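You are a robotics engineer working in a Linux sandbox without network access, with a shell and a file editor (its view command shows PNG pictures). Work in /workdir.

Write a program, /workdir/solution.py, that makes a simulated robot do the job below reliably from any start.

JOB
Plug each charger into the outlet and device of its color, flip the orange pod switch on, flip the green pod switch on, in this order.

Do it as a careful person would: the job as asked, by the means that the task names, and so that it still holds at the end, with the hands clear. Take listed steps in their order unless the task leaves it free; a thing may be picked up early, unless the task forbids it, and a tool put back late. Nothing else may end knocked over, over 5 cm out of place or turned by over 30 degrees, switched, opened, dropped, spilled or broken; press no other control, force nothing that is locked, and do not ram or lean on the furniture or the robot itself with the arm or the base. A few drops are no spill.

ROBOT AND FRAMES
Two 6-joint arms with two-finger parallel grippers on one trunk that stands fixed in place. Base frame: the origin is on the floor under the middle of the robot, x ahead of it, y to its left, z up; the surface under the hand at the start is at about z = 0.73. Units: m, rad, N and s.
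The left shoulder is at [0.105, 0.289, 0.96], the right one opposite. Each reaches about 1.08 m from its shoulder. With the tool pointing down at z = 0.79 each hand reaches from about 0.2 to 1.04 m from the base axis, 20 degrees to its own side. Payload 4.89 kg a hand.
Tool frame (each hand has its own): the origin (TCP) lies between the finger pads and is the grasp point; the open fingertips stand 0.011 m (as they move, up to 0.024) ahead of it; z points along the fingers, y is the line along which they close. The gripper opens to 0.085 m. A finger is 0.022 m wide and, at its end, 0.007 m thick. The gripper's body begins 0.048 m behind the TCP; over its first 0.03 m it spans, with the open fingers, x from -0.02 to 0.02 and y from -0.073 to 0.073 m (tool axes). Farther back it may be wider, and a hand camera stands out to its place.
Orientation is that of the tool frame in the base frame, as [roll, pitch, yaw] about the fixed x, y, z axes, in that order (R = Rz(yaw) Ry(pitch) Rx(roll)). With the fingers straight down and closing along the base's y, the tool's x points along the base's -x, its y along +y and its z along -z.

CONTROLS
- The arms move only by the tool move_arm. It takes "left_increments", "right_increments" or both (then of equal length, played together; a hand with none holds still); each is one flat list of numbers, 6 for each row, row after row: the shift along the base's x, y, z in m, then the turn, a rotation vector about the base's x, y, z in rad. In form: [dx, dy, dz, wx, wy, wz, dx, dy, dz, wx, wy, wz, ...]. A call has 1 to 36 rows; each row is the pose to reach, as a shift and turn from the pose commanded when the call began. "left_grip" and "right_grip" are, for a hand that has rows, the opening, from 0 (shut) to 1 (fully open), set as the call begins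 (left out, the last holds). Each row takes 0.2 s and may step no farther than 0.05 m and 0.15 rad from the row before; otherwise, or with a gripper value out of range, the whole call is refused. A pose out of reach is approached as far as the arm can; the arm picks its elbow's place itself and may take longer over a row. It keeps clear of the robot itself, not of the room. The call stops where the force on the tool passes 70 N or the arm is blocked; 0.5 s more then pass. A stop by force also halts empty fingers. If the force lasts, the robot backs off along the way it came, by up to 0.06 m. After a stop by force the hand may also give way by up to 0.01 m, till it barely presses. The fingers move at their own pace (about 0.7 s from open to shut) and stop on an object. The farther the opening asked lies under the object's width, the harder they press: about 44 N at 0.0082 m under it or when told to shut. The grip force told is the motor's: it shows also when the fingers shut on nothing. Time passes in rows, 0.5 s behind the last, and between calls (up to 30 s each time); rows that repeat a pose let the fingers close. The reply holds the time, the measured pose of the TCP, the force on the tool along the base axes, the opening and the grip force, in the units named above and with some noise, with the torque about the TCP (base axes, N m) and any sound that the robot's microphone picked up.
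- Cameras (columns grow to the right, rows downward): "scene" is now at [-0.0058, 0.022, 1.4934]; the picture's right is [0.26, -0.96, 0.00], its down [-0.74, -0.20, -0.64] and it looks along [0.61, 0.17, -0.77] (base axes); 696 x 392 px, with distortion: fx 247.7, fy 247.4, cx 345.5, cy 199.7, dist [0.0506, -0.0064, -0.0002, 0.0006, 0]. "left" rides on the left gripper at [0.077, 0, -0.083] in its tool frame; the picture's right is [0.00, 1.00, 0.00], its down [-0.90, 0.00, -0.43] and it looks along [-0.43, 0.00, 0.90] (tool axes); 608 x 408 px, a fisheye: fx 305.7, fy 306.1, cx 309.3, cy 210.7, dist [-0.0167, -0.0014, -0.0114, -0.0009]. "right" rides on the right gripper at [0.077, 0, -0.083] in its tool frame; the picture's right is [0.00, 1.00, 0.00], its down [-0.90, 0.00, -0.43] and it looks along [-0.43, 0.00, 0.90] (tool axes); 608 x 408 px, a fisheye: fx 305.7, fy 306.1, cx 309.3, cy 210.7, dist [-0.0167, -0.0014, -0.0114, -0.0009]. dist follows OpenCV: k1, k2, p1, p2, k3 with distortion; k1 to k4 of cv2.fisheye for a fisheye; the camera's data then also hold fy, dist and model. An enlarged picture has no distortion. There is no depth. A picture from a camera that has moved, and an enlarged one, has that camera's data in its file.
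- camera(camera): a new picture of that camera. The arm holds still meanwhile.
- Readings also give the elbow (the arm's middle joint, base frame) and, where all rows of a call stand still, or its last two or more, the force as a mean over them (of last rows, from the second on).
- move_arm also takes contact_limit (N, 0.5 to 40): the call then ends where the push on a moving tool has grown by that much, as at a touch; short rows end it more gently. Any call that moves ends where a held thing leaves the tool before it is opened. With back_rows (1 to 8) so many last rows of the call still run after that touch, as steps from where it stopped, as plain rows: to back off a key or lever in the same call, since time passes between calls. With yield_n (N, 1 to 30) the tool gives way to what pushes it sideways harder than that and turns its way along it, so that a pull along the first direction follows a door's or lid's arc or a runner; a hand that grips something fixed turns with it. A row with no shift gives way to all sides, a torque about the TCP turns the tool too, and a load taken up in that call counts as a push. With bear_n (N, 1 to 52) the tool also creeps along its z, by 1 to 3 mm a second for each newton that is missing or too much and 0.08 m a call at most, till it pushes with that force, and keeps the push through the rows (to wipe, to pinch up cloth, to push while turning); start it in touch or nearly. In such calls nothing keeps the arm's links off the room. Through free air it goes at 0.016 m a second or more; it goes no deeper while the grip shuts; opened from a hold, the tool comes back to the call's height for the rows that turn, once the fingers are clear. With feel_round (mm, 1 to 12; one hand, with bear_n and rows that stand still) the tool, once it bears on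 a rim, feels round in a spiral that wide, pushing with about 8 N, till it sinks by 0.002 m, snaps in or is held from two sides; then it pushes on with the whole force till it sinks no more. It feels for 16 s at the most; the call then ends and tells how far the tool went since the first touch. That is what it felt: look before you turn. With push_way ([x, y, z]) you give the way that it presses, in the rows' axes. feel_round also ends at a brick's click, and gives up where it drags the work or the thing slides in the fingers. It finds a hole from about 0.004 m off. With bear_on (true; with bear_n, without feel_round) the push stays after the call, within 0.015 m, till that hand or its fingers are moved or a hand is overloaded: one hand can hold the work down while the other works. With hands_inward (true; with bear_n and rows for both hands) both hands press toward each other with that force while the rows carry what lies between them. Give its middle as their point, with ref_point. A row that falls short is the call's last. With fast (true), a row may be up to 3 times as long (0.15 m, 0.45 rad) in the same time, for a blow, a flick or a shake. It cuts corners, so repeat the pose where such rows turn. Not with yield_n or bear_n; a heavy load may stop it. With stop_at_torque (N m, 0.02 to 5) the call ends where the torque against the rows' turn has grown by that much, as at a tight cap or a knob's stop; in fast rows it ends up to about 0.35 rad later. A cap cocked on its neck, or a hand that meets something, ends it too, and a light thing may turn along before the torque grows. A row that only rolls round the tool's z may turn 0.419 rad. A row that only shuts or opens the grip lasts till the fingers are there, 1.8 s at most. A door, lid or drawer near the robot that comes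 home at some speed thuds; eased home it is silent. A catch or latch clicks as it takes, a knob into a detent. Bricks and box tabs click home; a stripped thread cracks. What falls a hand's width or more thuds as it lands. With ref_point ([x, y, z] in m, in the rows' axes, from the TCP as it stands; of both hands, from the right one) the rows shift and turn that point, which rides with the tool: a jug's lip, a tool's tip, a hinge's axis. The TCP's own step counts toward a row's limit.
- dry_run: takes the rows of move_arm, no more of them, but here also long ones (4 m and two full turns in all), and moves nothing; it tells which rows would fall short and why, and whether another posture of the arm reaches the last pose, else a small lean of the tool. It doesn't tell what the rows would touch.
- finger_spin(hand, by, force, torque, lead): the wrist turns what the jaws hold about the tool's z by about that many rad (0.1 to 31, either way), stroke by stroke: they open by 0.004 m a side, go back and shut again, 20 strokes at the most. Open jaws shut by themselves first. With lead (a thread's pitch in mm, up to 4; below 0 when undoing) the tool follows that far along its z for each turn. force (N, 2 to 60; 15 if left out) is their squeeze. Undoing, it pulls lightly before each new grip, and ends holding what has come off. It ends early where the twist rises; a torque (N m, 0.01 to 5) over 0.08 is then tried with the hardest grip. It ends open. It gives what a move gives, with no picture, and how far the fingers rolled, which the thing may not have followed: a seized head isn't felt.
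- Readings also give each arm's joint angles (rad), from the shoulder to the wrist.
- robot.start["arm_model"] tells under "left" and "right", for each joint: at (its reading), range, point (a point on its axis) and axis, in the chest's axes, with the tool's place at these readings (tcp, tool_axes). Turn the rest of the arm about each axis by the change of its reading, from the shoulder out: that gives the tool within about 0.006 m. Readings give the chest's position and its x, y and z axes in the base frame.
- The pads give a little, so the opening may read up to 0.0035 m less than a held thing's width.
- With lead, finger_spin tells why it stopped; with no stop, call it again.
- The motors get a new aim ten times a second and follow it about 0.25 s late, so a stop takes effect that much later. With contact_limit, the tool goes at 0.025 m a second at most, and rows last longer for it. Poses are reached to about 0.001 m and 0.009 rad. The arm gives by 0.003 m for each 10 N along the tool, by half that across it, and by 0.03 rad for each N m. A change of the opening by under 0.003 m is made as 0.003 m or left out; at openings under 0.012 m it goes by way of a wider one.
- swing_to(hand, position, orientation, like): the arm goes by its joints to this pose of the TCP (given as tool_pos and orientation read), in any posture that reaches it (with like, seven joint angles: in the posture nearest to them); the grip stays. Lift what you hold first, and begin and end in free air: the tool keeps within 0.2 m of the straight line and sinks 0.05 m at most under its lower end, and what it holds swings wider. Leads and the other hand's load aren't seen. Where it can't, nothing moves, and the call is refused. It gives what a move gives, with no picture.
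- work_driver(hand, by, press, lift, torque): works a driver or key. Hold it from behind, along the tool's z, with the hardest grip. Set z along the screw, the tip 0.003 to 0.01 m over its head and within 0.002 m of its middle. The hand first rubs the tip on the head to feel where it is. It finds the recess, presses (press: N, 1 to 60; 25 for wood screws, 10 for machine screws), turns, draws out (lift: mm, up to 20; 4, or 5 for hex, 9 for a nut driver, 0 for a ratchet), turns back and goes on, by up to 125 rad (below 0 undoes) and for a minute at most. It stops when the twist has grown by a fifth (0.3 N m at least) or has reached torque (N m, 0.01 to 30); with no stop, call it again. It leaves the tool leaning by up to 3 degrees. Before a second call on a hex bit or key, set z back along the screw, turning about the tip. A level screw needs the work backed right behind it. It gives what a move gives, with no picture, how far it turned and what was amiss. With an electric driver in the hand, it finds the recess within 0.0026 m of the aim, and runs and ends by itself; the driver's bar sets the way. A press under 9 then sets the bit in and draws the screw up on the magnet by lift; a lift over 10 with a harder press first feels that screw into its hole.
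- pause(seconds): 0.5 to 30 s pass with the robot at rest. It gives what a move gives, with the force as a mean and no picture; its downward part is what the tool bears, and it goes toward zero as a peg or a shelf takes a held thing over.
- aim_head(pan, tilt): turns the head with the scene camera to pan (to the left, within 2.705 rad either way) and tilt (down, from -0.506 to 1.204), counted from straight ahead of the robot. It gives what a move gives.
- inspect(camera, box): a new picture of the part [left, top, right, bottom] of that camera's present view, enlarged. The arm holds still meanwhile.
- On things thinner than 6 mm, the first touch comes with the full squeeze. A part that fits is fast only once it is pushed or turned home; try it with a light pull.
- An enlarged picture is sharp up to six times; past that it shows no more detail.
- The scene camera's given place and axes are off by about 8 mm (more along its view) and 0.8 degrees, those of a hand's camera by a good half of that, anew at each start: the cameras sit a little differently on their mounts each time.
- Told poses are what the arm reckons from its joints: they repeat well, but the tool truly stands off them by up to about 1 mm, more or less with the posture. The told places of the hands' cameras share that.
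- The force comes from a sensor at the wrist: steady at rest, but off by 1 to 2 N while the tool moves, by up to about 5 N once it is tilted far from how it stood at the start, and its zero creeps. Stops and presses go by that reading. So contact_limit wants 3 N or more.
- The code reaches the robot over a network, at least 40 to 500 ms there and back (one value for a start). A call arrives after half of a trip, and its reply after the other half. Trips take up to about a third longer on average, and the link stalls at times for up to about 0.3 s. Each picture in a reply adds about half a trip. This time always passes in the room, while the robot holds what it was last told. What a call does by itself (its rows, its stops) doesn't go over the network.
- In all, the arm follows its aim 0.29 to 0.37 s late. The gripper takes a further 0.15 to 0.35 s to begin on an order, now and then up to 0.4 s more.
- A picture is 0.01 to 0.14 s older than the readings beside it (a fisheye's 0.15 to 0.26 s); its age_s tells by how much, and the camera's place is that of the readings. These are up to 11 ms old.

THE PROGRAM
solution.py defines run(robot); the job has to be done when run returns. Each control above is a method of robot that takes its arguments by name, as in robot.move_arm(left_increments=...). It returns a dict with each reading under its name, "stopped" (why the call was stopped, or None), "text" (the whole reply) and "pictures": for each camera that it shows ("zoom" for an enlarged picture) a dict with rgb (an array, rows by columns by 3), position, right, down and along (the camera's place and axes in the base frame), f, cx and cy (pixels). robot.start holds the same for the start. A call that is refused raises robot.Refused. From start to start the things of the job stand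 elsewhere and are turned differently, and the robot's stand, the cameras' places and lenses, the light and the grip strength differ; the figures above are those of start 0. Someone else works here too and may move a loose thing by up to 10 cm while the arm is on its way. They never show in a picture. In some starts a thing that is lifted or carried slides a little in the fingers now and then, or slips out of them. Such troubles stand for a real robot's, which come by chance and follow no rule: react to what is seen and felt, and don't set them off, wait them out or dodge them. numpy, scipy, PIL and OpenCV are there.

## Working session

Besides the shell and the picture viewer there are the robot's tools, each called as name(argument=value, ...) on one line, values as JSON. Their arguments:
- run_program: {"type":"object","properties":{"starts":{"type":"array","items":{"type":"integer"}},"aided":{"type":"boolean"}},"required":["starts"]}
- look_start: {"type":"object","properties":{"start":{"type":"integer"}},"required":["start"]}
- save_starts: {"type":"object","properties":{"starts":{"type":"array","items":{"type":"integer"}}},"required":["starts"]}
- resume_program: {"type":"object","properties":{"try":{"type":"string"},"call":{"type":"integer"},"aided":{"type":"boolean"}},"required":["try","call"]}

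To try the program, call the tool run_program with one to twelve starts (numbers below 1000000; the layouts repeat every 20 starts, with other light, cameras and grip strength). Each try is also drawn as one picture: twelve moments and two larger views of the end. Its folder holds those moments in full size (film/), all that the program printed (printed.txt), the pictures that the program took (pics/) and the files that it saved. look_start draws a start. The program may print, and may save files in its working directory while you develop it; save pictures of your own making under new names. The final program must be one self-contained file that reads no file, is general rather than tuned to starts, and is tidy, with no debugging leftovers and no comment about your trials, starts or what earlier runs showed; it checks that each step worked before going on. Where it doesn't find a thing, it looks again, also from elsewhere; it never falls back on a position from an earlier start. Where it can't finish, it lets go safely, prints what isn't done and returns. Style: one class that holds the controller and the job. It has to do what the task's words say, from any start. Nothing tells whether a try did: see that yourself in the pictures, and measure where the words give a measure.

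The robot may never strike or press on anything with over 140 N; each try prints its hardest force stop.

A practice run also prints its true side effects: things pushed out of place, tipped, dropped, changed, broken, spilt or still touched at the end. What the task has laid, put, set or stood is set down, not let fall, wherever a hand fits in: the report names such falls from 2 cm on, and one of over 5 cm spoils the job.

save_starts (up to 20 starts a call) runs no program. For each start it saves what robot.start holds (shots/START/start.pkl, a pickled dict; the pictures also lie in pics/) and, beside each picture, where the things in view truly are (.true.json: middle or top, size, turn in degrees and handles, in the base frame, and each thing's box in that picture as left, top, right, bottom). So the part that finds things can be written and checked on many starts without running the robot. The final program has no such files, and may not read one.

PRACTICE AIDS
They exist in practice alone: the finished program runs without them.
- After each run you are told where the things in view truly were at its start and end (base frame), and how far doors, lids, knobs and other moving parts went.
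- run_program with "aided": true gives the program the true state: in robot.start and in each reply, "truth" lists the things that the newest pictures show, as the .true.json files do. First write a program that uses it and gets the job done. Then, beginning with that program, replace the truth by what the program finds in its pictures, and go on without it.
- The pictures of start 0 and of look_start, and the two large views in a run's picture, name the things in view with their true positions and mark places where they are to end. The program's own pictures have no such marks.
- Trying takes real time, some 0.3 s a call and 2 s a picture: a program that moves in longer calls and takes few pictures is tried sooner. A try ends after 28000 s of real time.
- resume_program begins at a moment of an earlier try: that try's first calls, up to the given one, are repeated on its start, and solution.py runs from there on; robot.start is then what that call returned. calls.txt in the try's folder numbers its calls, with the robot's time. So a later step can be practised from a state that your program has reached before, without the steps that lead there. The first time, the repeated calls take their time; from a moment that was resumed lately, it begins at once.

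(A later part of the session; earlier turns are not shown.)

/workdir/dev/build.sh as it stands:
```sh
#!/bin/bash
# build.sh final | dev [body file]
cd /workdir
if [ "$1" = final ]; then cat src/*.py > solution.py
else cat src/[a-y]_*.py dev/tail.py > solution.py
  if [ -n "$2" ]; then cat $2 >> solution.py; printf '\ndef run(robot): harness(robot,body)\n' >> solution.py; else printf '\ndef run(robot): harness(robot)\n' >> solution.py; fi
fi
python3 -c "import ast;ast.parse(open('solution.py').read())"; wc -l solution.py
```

```bash
cd /workdir; cat src/g_pick.py
```

```text
    # ------------------------------------------------------------------ taking and carrying

    def hand_yaw(self, pose):
        """The hand's heading over a lying part: the part's own, or its reverse if the wrist can't."""
        yaw = self.yaw_of(pose)
        return yaw if -2.6 < yaw < 2.0 else yaw - np.copysign(np.pi, yaw)

    def examine(self, part):
        """Hovers squarely over a loose part, wherever it is by now, and measures how it lies."""
        colour, kind = part
        near = self.sockets[part][:3, 3] - [0.12, 0, 0]
        for _ in range(8):
            if part not in self.lying:
                self.search([part], near)
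            rough = self.lying[part].pose
            near = rough[:3, 3]
            hover = self.pose([*near[:2], self.table + self.HOVER], self.hand_yaw(rough))
            self.travel(hover, opening=0.05)
            shot = self.zoom(near, 0.06)
            spotted = max(self.spot_part(shot, colour, kind, near, 0.05), key=lambda seen: seen[1], default=None)
            found = self.fit_lying(shot, colour, kind, spotted[0]) if spotted and spotted[1] > 0.5 else None
            if found is None or found.quality < 0.45:
                self.decoys[part].append(near[:2])
                del self.lying[part]
                continue
            found.rating, found.shot = spotted[1], shot
            self.lying[part] = found
            if (np.linalg.norm(found.pose[:2, 3] - near[:2]) < 0.012
                    and abs(np.sin(self.yaw_of(found.pose) - self.yaw_of(hover))) < 0.2
                    and np.cos(self.hand_yaw(found.pose) - self.yaw_of(hover)) > 0):
                self.note_neighbours(shot, part)
                return found
        raise RuntimeError(f"the {colour} {kind} can't be made out from close by")

    def note_neighbours(self, shot, part):
        """Corrects the places of the other loose parts of this kind that a close shot shows."""
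        for other in [(colour, part[1]) for colour in self.COLOURS]:
            if other != part and other not in self.seated:
                for rough, rating in self.spot_part(shot, *other, self.lying[part].pose[:3, 3], 0.06)[:1]:
                    found = self.fit_lying(shot, *other, rough)
                    if rating > 0.8 and found.quality > 0.6:
                        found.rating = rating
                        self.lying[other] = found

    def other_leads(self, part, seen):
        """Points near a part where a lead of another colour may run, in layers from the table to its top."""
        size = self.SHAPES[part[1]].size
        offsets = np.arange(-0.07, 0.07, 0.002)
        heights = self.table + 0.002 + np.linspace(0, size[2], 4)
        places = self.grid(seen.pose[0, 3] + offsets, seen.pose[1, 3] + offsets, heights).reshape(-1, 3)
        places = places[(abs(self.apply(np.linalg.inv(seen.pose), places)) > size / 2).any(1)]
        shown = np.max([self.seen(seen.shot, colour, places) for colour in self.COLOURS if colour != part[0]], 0)
        return places[shown > 0.6]

    def layers_met(self, leads, hand, opening):
        """In how many of the layers of these points the fingers would meet or enclose a lead."""
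        x, y, z = self.apply(np.linalg.inv(hand), leads).T
        met = (abs(x) < 0.013) & (abs(y) < opening / 2 + 0.008) & (z > -self.fingertip(opening) - 0.002)
        return int(np.sum(np.unique(leads[met, 2], return_counts=True)[1] > 1))

    def holds(self, kind, on_side):
        """Where a lying part can be pinched: the place along it, its width there and the tips' height."""
        shape = self.SHAPES[kind]
        half = shape.size / 2
        if kind == 'charger':
            body = itertools.product((-0.003, -0.010, 0.005, -0.018, 0.016), (0.0045, 0.010, 0.018, 0.024))
        else:
            body = itertools.product((-0.004, -0.009, -0.001, -0.016, 0.015), (0.0015, 0.0045))
        holds = [(along, shape.size[2 if on_side else 1], rise) for along, rise in body]
        holds.append((-half[0] - 0.0135, 2 * shape.sleeve_radius, half[2] - 0.005))
        if kind == 'plug':
            holds.append((-half[0] - shape.sleeve - 0.013, self.LEAD_WIDTH, 0.001))
        return holds

    def lean(self, part):
        """The hand's roll for taking a part. A plug that stood on an edge in the pinch is taken aslant next."""
        return self.ROLLS[self.bad_pinches[part] % len(self.ROLLS)] if part[1] == 'plug' else 0

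    def grasps(self, part, seen, leads):
        """All ways to pinch a lying part. A firm one is good enough to plug in with; the others serve to tow it."""
        front = self.SHAPES[part[1]].size[0] / 2
        boxes = self.obstacles(part)
        yaw = self.hand_yaw(seen.pose)
        holds = self.holds(part[1], seen.on_side)
        for (along, width, rise), slack, roll in itertools.product(holds, (0.011, 0.007), self.ROLLS):
            opening = width + slack + 0.5 * abs(roll) * width
            height = max(rise, (opening / 2 + 0.007) * abs(roll) + 0.001)
            hand = (self.pose([*self.apply(seen.pose, [along, 0, 0])[:2], self.table + height], yaw, roll=roll)
                    @ self.pose([0, 0, self.fingertip(width)]))
            gap = self.gap_to(boxes, self.apply(hand, self.gripper_points(opening)))
            firm = (yaw == self.yaw_of(seen.pose) and roll == self.lean(part) and rise < 0.012 and gap > 0.002
                    and -0.011 < along < front - 0.0135)
            cost = (3000 * max(0.004 - gap, 0) + 8 * self.pinched[part].count(along)
                    + 100 * (abs(along + 0.0055) + rise) + (slack < 0.01) + 15 * abs(roll - self.lean(part)))
            yield SimpleNamespace(hand=hand, opening=opening, width=width, along=along, firm=firm, cost=cost,
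                                  met=self.layers_met(leads, hand, opening), leads=[])

    def plan_grasp(self, part, seen):
        """The best grasp. A part that is caught in another lead is towed clear of it first."""
        shape = self.SHAPES[part[1]]
        half = shape.size / 2
        leads = self.other_leads(part, seen)
        grasps = list(self.grasps(part, seen, leads))
        x, y, z = (self.apply(np.linalg.inv(seen.pose), leads) - [half[0], 0, 0]).T
        on_prongs = (0 < x) & (x < shape.prongs) & (abs(y) < half[1]) & (0 < z) & (z < 0.7 * half[2])
        if (on_prongs.sum() > 1 or part in self.tangled) and self.tries[part] % 4 != 0:
            grasp = min(grasps, key=lambda grasp: grasp.cost + 6 * grasp.met)
            grasp.firm, grasp.leads = False, leads
            return grasp
        return min(grasps, key=lambda grasp: grasp.cost + 1.5 * grasp.met + 10 * (not grasp.firm))

    def pinch(self, part, grasp):
        """Comes down on a lying part along the fingers and shuts them on it."""
        self.pinched[part].append(grasp.along)
        back = (self.table + self.HOVER - 0.008 - grasp.hand[2, 3]) / grasp.hand[2, 2]
        self.go(grasp.hand @ self.pose([0, 0, back]), opening=grasp.opening, hold=3)
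        self.unloaded = self.force()
        self.shift(*self.way_to(grasp.hand), step=0.01, contact_limit=6)
        if self.hand()[2, 3] > grasp.hand[2, 3] + 0.003:
            raise RuntimeError('the fingers met something on their way down')
        self.set_opening(0)
        if self.width() < 0.3 * grasp.width:
            self.set_opening(grasp.opening)
            raise RuntimeError('the fingers shut on nothing')

    def take(self, part, seen, grasp):
        """Takes a lying part by its body."""
        size = self.SHAPES[part[1]].size
        self.pinch(part, grasp)
        width = self.width()
        on_side = seen.on_side and width > size[1:].mean()
        if not -0.0025 < width - size[2 if on_side else 1] < 0.0015:
            self.set_opening(grasp.opening)
            self.bad_pinches[part] += 1
            raise RuntimeError(f'the fingers shut on {1000 * width:.0f} mm')
        self.bad_pinches[part] = 0
        self.hold(part, seen.pose, on_side)
        del self.lying[part]
        self.shift([0, 0, 0.002])

    def hold(self, part, pose, on_side=False):
        """Notes that a part which lay at this pose is now in the hand, squared and centred by the pads."""
        lay = np.linalg.inv(self.hand()) @ pose
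        self.held = SimpleNamespace(part=part, width=self.width(), on_side=on_side, trail=[],
                                    grip=self.pose(lay[:3, 3] * [1, 0, 1], pitch=-np.arcsin(lay[2, 0])))

    def tow(self, part, seen, grasp):
        """Slides a part over the table to where, and turned as, it can be taken firmly."""
        yaw = self.yaw_of(seen.pose)
        turn = 0.0 if self.hand_yaw(seen.pose) == yaw else np.copysign(1.3, yaw) - yaw
        way = self.free_place(part, seen.pose, yaw + np.linspace(0, turn, 4), [self.lean(part)], tow=grasp)
        self.pinch(part, grasp)
        self.shift([0, 0, 0.002])
        if self.shift(way, step=0.005, contact_limit=8) and turn:
            self.shift(turn=[0, 0, turn], step=0.025, contact_limit=8)
        self.shift([0, 0, -0.002])
        self.set_opening(self.width() + 0.009)
        self.pinched[part].clear()
        self.tangled.discard(part)
        seen.pose = self.hand() @ np.linalg.inv(grasp.hand) @ seen.pose

    def stand_up(self):
        """Sets down a charger that was taken on its side, and rolls it over its edge by the sleeve."""
        part = self.held.part
        shape = self.SHAPES[part[1]]
        width = 2 * shape.sleeve_radius
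        self.set_down(0.0, (-0.6, 0, 0.6))
        seen = self.examine(part)
        axis = self.pose(self.apply(seen.pose, [-shape.size[0] / 2 - 0.0135, 0, 0]), self.hand_yaw(seen.pose))
        hands = [axis @ self.pose(roll=roll) @ self.pose([0, 0, self.fingertip(width) - 0.004])
                 for roll in np.linspace(0.6, -0.6, 5)]
        self.pinch(part, SimpleNamespace(hand=hands[0], opening=width + 0.009, width=width, along=None))
        for hand in hands:
            self.shift(*self.way_to(self.raised(hand, 0.008)), step=0.02)
        self.shift([0, 0, -0.006], step=0.002, contact_limit=4)
        self.set_opening(width + 0.012)
        self.shift(0.04 * self.hand()[:3, 2], step=0.008)

    def let_go(self):
        self.set_opening(max(self.width(), self.held.width) + 0.009)
        self.held = None

    def check_held(self):
        if self.width() < 0.5 * self.held.width:
            self.lying[self.held.part] = SimpleNamespace(pose=self.hand(), rating=0, on_side=False)
            self.let_go()
            raise RuntimeError('it slipped out of the fingers')

    def carry(self, pose, hold=0):
        """Moves the held part to a pose, and stops if it or its lead is held back."""
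        self.held.trail.append(self.hand())
        for _ in range(3):
            way, turn = self.way_to(pose @ np.linalg.inv(self.held.grip))
            went = self.shift(way, turn, step=0.02, hold=hold, contact_limit=5)
            self.check_held()
            if not went:
                self.tangled.add(self.held.part)
                raise RuntimeError('it was held back on the way')
            if np.linalg.norm(self.way_to(pose @ np.linalg.inv(self.held.grip))[0]) < 0.003:
                return
        raise RuntimeError('a pose is out of reach')

    def at_carrying_height(self, pose):
        half = self.SHAPES[self.held.part[1]].size[2] / 2
        return self.raised(pose, self.table + self.CARRY + half - pose[2, 3])

    def lift(self):
        self.carry(self.at_carrying_height(self.hand() @ self.held.grip))
        return self.hand() @ self.held.grip

    def fit_held(self, shot, colour, kind, start):
        """The pose of a part between the fingers, and how well it fits: as it was, or else tilted or slid.

        A plug's tilt shows best in how far its tip stands out, where the tip is seen against the table.
        """
        shape = self.SHAPES[kind]
        tip = shape.size[0] / 2 + shape.prongs
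        beside_tip = self.apply(start, self.grid([tip + 0.001, tip + 0.004], [-0.0035, 0.0035], [0]))
        with_tip = kind == 'plug' and self.seen(shot, 'wood', beside_tip).min() > 0.3
        guesses = [(start, 0.0008, 0.02, 0), (start, 0.0008, 0.2, 0.04), (start, 0.005, 0.2, 0.06)]
        guesses += [(self.raised(start, rise) @ self.pose(pitch=pitch), 0.003, 0.1, 0.08)
                    for rise in (0, 0.003) for pitch in (-0.17, 0.17)]
        fits = []
        for guess, slide, tilt, doubt in guesses:
            pose, quality = self.fit_part(shot, colour, kind, guess, [0.002 + slide, 0.0005, slide, 0.005, tilt, 0.005],
                                          (60, 40, 25, 15, 8, 4), hidden='flanks', with_tip=with_tip)
            strained = np.linalg.norm(pose[:3, 3] - guess[:3, 3]) > 2.5 * slide
            fits.append((quality - doubt - 0.1 * strained, pose, quality))
            if fits[-1][0] > 0.9:
                break
        return max(fits, key=lambda fit: fit[0])[1:]

    def measure_grip(self):
        """Looks at how the held part sits in the fingers by now."""
        colour, kind = self.held.part
        shape = self.SHAPES[kind]
        aim = self.apply(self.hand() @ self.held.grip, [-0.15 * shape.sleeve, 0, 0])
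        shot = self.zoom(aim, 0.5 * shape.size[0] + 0.013)
        self.check_held()
        pose, quality = self.fit_held(shot, colour, kind, shot.hand @ self.held.grip)
        if quality < 0.45:
            raise RuntimeError("how it sits in the fingers can't be made out")
        self.held.grip = np.linalg.inv(shot.hand) @ pose

    def set_down(self, yaw=None, rolls=(0,)):
        """Puts the held part on a free place of the table and lets go of it."""
        part = self.held.part
        now = self.lift()
        yaw = self.yaw_of(now) if yaw is None else yaw
        self.carry(self.pose(now[:3, 3] + self.free_place(part, now, [yaw], rolls), yaw))
        self.lower()

    def take_back(self):
        """Carries the held part back the way that it came and lets go of it there."""
        trail = [self.hand()]
        for hand in self.held.trail[:0:-1]:
            if np.linalg.norm(hand[:3, 3] - trail[-1][:3, 3]) > 0.005:
                trail.append(hand)
        for hand in trail[1:]:
            self.shift(*self.way_to(hand), step=0.02, contact_limit=10)
            self.check_held()
        self.lower()

    def lower(self):
        """Lowers the held part until the table bears it, and lets go of it."""
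        floor = self.table + self.fingertip(self.held.width)
        self.shift([0, 0, floor - self.hand()[2, 3]], step=0.005, contact_limit=4)
        self.relax(self.unloaded)
        self.lying[self.held.part] = SimpleNamespace(pose=self.hand() @ self.held.grip, rating=1, on_side=False)
        self.let_go()
```

```bash
cd /workdir; cat src/h_plug.py src/i_switch.py src/z_run.py
```

```text
    # ------------------------------------------------------------------ plugging in

    def before_socket(self, part, gap):
        """The part's pose with its prongs' tips this far in front of the socket."""
        return self.home(part) @ self.pose([-self.SHAPES[part[1]].prongs - gap, 0, 0])

    def depth(self):
        """How far the held part's prongs are in its socket."""
        part = self.held.part
        return self.apply(np.linalg.inv(self.before_socket(part, 0)), (self.hand() @ self.held.grip)[:3, 3])[0]

    def bring(self):
        """Carries the held part toward its socket, around what is plugged in already."""
        part = self.held.part
        now = self.lift()
        socket = self.sockets[part]
        start = self.apply(np.linalg.inv(socket), now[:3, 3])
        ready = self.apply(np.linalg.inv(socket), self.before_socket(part, self.LOOK_GAPS[part[1]])[:3, 3])
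        lane = min(ready[0], -0.06)
        for other in self.seated:
            across = self.apply(np.linalg.inv(socket), self.sockets[other][:3, 3])[1]
            if min(start[1], 0) - 0.05 < across < max(start[1], 0) + 0.05:
                lane = min(lane, -self.corridor(other).half[0] * 2 - 0.04)
        if start[0] > lane:
            self.carry(self.pose(socket[:3, :3] @ [lane - start[0], 0, 0]) @ now)
        if lane < ready[0] - 0.01:
            self.carry(socket @ self.pose([lane, 0, start[2]]))

    def approach(self):
        """Takes the held part close to its socket, with a look on the way at how it sits in the fingers."""
        part = self.held.part
        self.carry(self.at_carrying_height(self.before_socket(part, self.LOOK_GAPS[part[1]])), hold=2)
        self.measure_grip()
        self.check_grip_serves()
        self.carry(self.at_carrying_height(self.before_socket(part, self.STANDOFF)))

    def check_grip_serves(self):
        """The fingers must stay behind the part's front, cover enough of it and stand about upright."""
        half = self.SHAPES[self.held.part[1]].size / 2
        hand = np.linalg.inv(self.held.grip)
        tips = self.apply(hand, [[0.011, 0, -self.fingertip(self.held.width)],
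                                 [0.011, 0, 0.025 - self.fingertip(self.held.width)],
                                 [-0.011, 0, -self.fingertip(self.held.width)]])
        if (tips[:2, 0].max() > half[0] - 0.001 or tips[0, 0] < 0.012 - half[0] or tips[[0, 2], 2].mean() > 0.0005
                or tips[:, 2].min() < -half[2] - 0.008 or hand[2, 2] < np.cos(0.3)):
            raise RuntimeError('it has slid in the fingers')

    def line_up(self, offset):
        """Sets the prongs just in front of the socket, shifted across it by an offset."""
        target = self.before_socket(self.held.part, 0.003) @ self.pose([0, *offset])
        for _ in range(3):
            went = self.shift(*self.way_to(target @ np.linalg.inv(self.held.grip)), hold=2, contact_limit=5)
            self.check_held()
            miss = self.apply(np.linalg.inv(target), (self.hand() @ self.held.grip)[:3, 3])
            if not went:
                target = target @ self.pose([min(miss[0], 0) - 0.002, 0, 0])
            elif np.linalg.norm(miss[1:]) < 0.0004:
                return

    def push(self, way, rest, travel, limit):
        """Pushes along a way in short steps, up to a force, until something snaps. Returns whether it did."""
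        start = self.hand()[:3, 3]
        for _ in range(25):
            left = travel - (self.hand()[:3, 3] - start) @ way
            spare = limit - (rest - self.force()) @ way
            if spare < 2 or left < -0.003:
                break
            went = self.shift(way * np.clip(min(left / 2, spare / self.STIFFNESS), 0.0015, 0.003))
            if self.heard('snap') or self.heard('click'):
                return True
            if not went:
                break
        return False

    def relax(self, rest):
        """Takes the load off the hand, so that it doesn't lurch when the fingers open."""
        for _ in range(5):
            load = self.force() - rest
            if np.linalg.norm(load) < 2.5:
                return
            self.shift(0.75 * load / self.STIFFNESS, hold=1)

    def try_socket(self, offset):
        """Pushes lightly with the prongs at an offset. Returns the unloaded force and whether the part snapped."""
        part = self.held.part
        inward, prongs = self.sockets[part][:3, 0], self.SHAPES[part[1]].prongs
        self.line_up(np.array(offset) * 0.0014)
        rest = self.force()
        self.shift(inward * (0.007 - self.depth()), step=0.002, contact_limit=8)
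        self.check_held()
        return rest, self.heard('snap') or (self.depth() > 0 and self.push(inward, rest, prongs - self.depth(), 22))

    def insert(self):
        """Feels for the socket, pushes the held part in and lets go of it. Returns whether it snapped.

        Each round of probes begins with a new look at the grip, and ends early if the part jams.
        """
        part = self.held.part
        inward, prongs = self.sockets[part][:3, 0], self.SHAPES[part[1]].prongs
        for offsets in self.PROBES:
            self.approach()
            mouth = 0.0033
            for offset in offsets:
                rest, snapped = self.try_socket(offset)
                entered = self.depth() > mouth
                snapped = snapped or (entered and self.push(inward, rest, prongs - self.depth(), 58))
                if snapped or self.depth() > 0.55 * prongs:
                    self.relax(rest)
                    self.let_go()
                    return snapped
                mouth = np.clip(self.depth() + 0.0024, 0.002, mouth)
                give = (rest - self.force()) @ inward / self.STIFFNESS
                self.shift(-inward * ((0.03 if entered else 0.003) + max(self.depth(), 0) + give), step=0.008)
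                if entered:
                    break
        self.doubted.add(part)
        raise RuntimeError("the prongs don't find the socket")

    def gap_at_socket(self, part):
        """How far a part stands out of its socket, and whether it is stuck askew there."""
        home = self.home(part)
        prongs = self.SHAPES[part[1]].prongs
        for back, rise, loose in ((0.01, 0.01, 1), (-0.06, 0.015, 2), (0.03, 0.03, 3)):
            self.travel(self.pose([*self.apply(home, [-back, 0, 0])[:2], self.table + self.HOVER + rise],
                                  self.yaw_of(home)), opening=0.05)
            shot = self.zoom(home[:3, 3], 0.05)
            upright = [0.004, *(loose * np.array([0.001, 0.0003, 0.03, 0.01, 0.01]))]
            tilted = np.add(upright, [0, 0, 0.003, 0, 0.15, 0])
            guesses = [(out, upright, -0.002) for out in (0, prongs / 3, 2 * prongs / 3)]
            for out, spread, least in guesses + [(prongs / 2, tilted, 0.004)]:
                pose, quality = self.fit_part(shot, *part, home @ self.pose([-out, 0, 0]), spread,
                                              (30, 15, 8, 4), hidden='front')
                gap, _, sag = -self.apply(np.linalg.inv(home), pose[:3, 3])
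                if quality > 0.75 - 0.05 * loose and least < gap < prongs and sag < 0.007:
                    swerve = self.yaw_of(pose) - self.yaw_of(home)
                    return gap, abs(swerve) > 0.08 or (spread is tilted and abs(sag) > 0.002)
        raise RuntimeError("it isn't in its socket")

    def reach_around(self, hand, opening):
        """Brings the open fingers down on both sides of a part that is in its socket."""
        self.go(self.raised(hand, self.table + self.HOVER - hand[2, 3]), opening=opening, hold=3)
        self.unloaded = self.force()
        self.shift(*self.way_to(hand), step=0.008, contact_limit=5)
        if self.hand()[2, 3] > hand[2, 3] + 0.003:
            raise RuntimeError('the fingers met something on their way down')

    def press_home(self, part, gap):
        """Takes a part that stands out of its socket by the sleeve and pushes it in from behind."""
        shape = self.SHAPES[part[1]]
        width = 2 * shape.sleeve_radius
        behind = [-gap - shape.size[0] / 2 - 0.0135, 0, self.fingertip(width) - 0.005]
        self.reach_around(self.home(part) @ self.pose(behind), width + 0.009)
        self.set_opening(width + 0.003 if part[1] == 'charger' else 0)
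        self.push(self.sockets[part][:3, 0], self.unloaded, gap + 0.0025, 58)
        self.relax(self.unloaded)
        self.set_opening(width + 0.009)

    def regrasp(self, part, gap):
        """Takes hold of the body of a part that is stuck in its socket."""
        size = self.SHAPES[part[1]].size
        pose = self.home(part) @ self.pose([-gap, 0, 0])
        self.reach_around(pose @ self.pose([-0.004, 0, self.fingertip(size[1]) - 0.37 * size[2]]), size[1] + 0.011)
        self.set_opening(0)
        self.hold(part, pose)

    def confirm(self, part, snapped):
        """Looks whether a part is fully in its socket, and presses it home if it is only partly in."""
        self.seated.discard(part)
        for presses in range(3):
            gap, askew = self.gap_at_socket(part)
            if gap < self.SHAPES[part[1]].play and not askew and (snapped or presses):
                self.seated.add(part)
                return
            if askew or presses == 2:
                break
            self.press_home(part, gap)
        self.regrasp(part, gap)
        raise RuntimeError("it won't go all the way in")

    def plug_in(self, part):
        """One try at a part. It may end with the part only moved to where it is easier to take."""
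        if part in self.doubted:
            self.locate_again(part)
        seen = self.examine(part)
        grasp = self.plan_grasp(part, seen)
        if not grasp.firm or self.blockers(part):
            self.tow(part, seen, grasp)
            return
        self.take(part, seen, grasp)
        if self.held.on_side:
            self.stand_up()
            return
        self.measure_grip()
        self.bring()
        self.confirm(part, self.insert())
        print(' '.join(part), 'is plugged in')

    def recover(self):
        """Ends a failed try with nothing in the hand."""
        if not self.held:
            return
        part = self.held.part
        try:
            if part not in self.tangled:
                if self.depth() > -0.025:
                    self.shift(-self.sockets[part][:3, 0] * (self.depth() + 0.03), step=0.008)
                self.set_down()
        except RuntimeError as trouble:
            print(f"{' '.join(part)}: {trouble}")
        if self.held:
            self.take_back()
            self.lying = {other: seen for other, seen in self.lying.items() if other == part}

    def plug_all(self, kind):
        """Plugs in all parts of one kind. What lies in the way of the next one is dealt with first."""
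        while left := [(colour, kind) for colour in self.COLOURS if (colour, kind) not in self.seated]:
            unseen = [part for part in left if part not in self.lying]
            if unseen:
                self.search(unseen, self.sockets[unseen[0]][:3, 3] - [0.1, 0.05, 0])
            part = self.charger_due() or max(left, key=lambda part: self.lying[part].pose[0, 3])
            part = (self.blockers(part) or [part])[0]
            self.tries[part] += 1
            if self.tries[part] > self.MOST_TRIES:
                raise RuntimeError(f"the {' '.join(part)} won't go in")
            try:
                self.plug_in(part)
            except RuntimeError as trouble:
                print(f"{' '.join(part)}: {trouble}; trying again")
                self.recover()

    def connect(self):
        """Plugs in both ends of each lead, until a last look finds all six still in."""
        while len(self.seated) < len(self.sockets):
            self.plug_all('charger')
            self.plug_all('plug')
            for part in self.sockets:
                try:
                    self.confirm(part, True)
                except RuntimeError as trouble:
                    print(f"{' '.join(part)}: {trouble}")
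                    self.recover()

    # ------------------------------------------------------------------ the switches

    def locate_knob(self, colour):
        """The pose of a pod's knob, and whether it stands at the end of its slot nearest the plug."""
        port = self.sockets[colour, 'plug']
        top = port @ self.pose([0.025, 0, 0.010])
        for back, apart in ((0.0, 0.02), (0.015, 0.028), (-0.01, 0.015)):
            shots = self.look_from_both_sides(top, back, 0.032, apart)
            for pair in itertools.product(*(self.spot_knobs(shot, top) for shot in shots)):
                meeting, miss = self.triangulate(shots, pair)
                if miss < 0.0015 and abs(meeting[2] - top[2, 3]) < 0.01:
                    knob, quality = self.fit_knob(shots, self.pose(meeting, self.yaw_of(port)))
                    if quality > 0.5:
                        slot = np.mean([self.slot_ahead(shot, colour, knob) for shot in shots])
                        knob[2, 3] = (knob[2, 3] + top[2, 3] + self.KNOB[2] / 2) / 2
                        return knob, slot < 0.0068
        raise RuntimeError(f'the switch of the {colour} pod was not found')

    def switch_on(self, colour):
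        """Slides a pod's knob toward its plug with the shut fingers."""
        for _ in range(4):
            knob, is_on = self.locate_knob(colour)
            if is_on:
                self.switched.append(colour)
                print(f'the {colour} pod is switched on')
                return
            behind = knob @ self.pose([self.KNOB[0] / 2 + 0.014, 0, self.fingertip(0) + 0.0021 - self.KNOB[2] / 2])
            self.go(self.raised(behind, 0.018), opening=0, hold=5)
            if self.shift(*self.way_to(behind), step=0.004, hold=1, contact_limit=4):
                rest = self.force()
                if self.push(-knob[:3, 0], rest, 0.009, 45):
                    self.push(-knob[:3, 0], rest, 0.003, 9)
                self.shift(knob[:3, 0] * (0.003 + np.linalg.norm(self.force() - rest) / self.STIFFNESS), hold=1)
        raise RuntimeError(f"the switch of the {colour} pod won't go on")

    # ------------------------------------------------------------------ the job

    def withdraw(self):
        """Lets go of what is in the hand and takes the hand clear."""
        try:
            self.recover()
        except RuntimeError as trouble:
            print(trouble)
        if self.held or 0.001 < self.width() < 0.036:
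            self.set_opening(self.width() + 0.009)
        self.shift([0, 0, max(self.table + 0.25 - self.hand()[2, 3], 0)], step=0.02)

    def run(self):
        try:
            self.prepare()
            self.connect()
            for colour in self.SWITCHES:
                self.switch_on(colour)
        except Exception as trouble:
            print(f'stopping: {trouble}')
        self.withdraw()
        undone = [f"plugging in the {' '.join(part)}" for part in self.tries if part not in self.seated]
        undone += [f'switching on the {colour} pod' for colour in self.SWITCHES if colour not in self.switched]
        print('not done: ' + ', '.join(undone) if undone else 'all steps are done')


def run(robot):
    ChargingJob(robot).run()
```

```bash
cd /workdir; awk 'length>120{print FILENAME": "FNR": "length}' src/*.py; dev/build.sh final; cp solution.py dev/final_v4.py; cp -r src dev/src_034; python3 -m pyflakes solution.py 2>&1 | head; tail -5 solution.py; grep -n "open(\|truth\|start0\|pickle" solution.py
```

```text
1498 solution.py
python3.13: No module named pyflakes
        print('not done: ' + ', '.join(undone) if undone else 'all steps are done')


def run(robot):
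    ChargingJob(robot).run()
```

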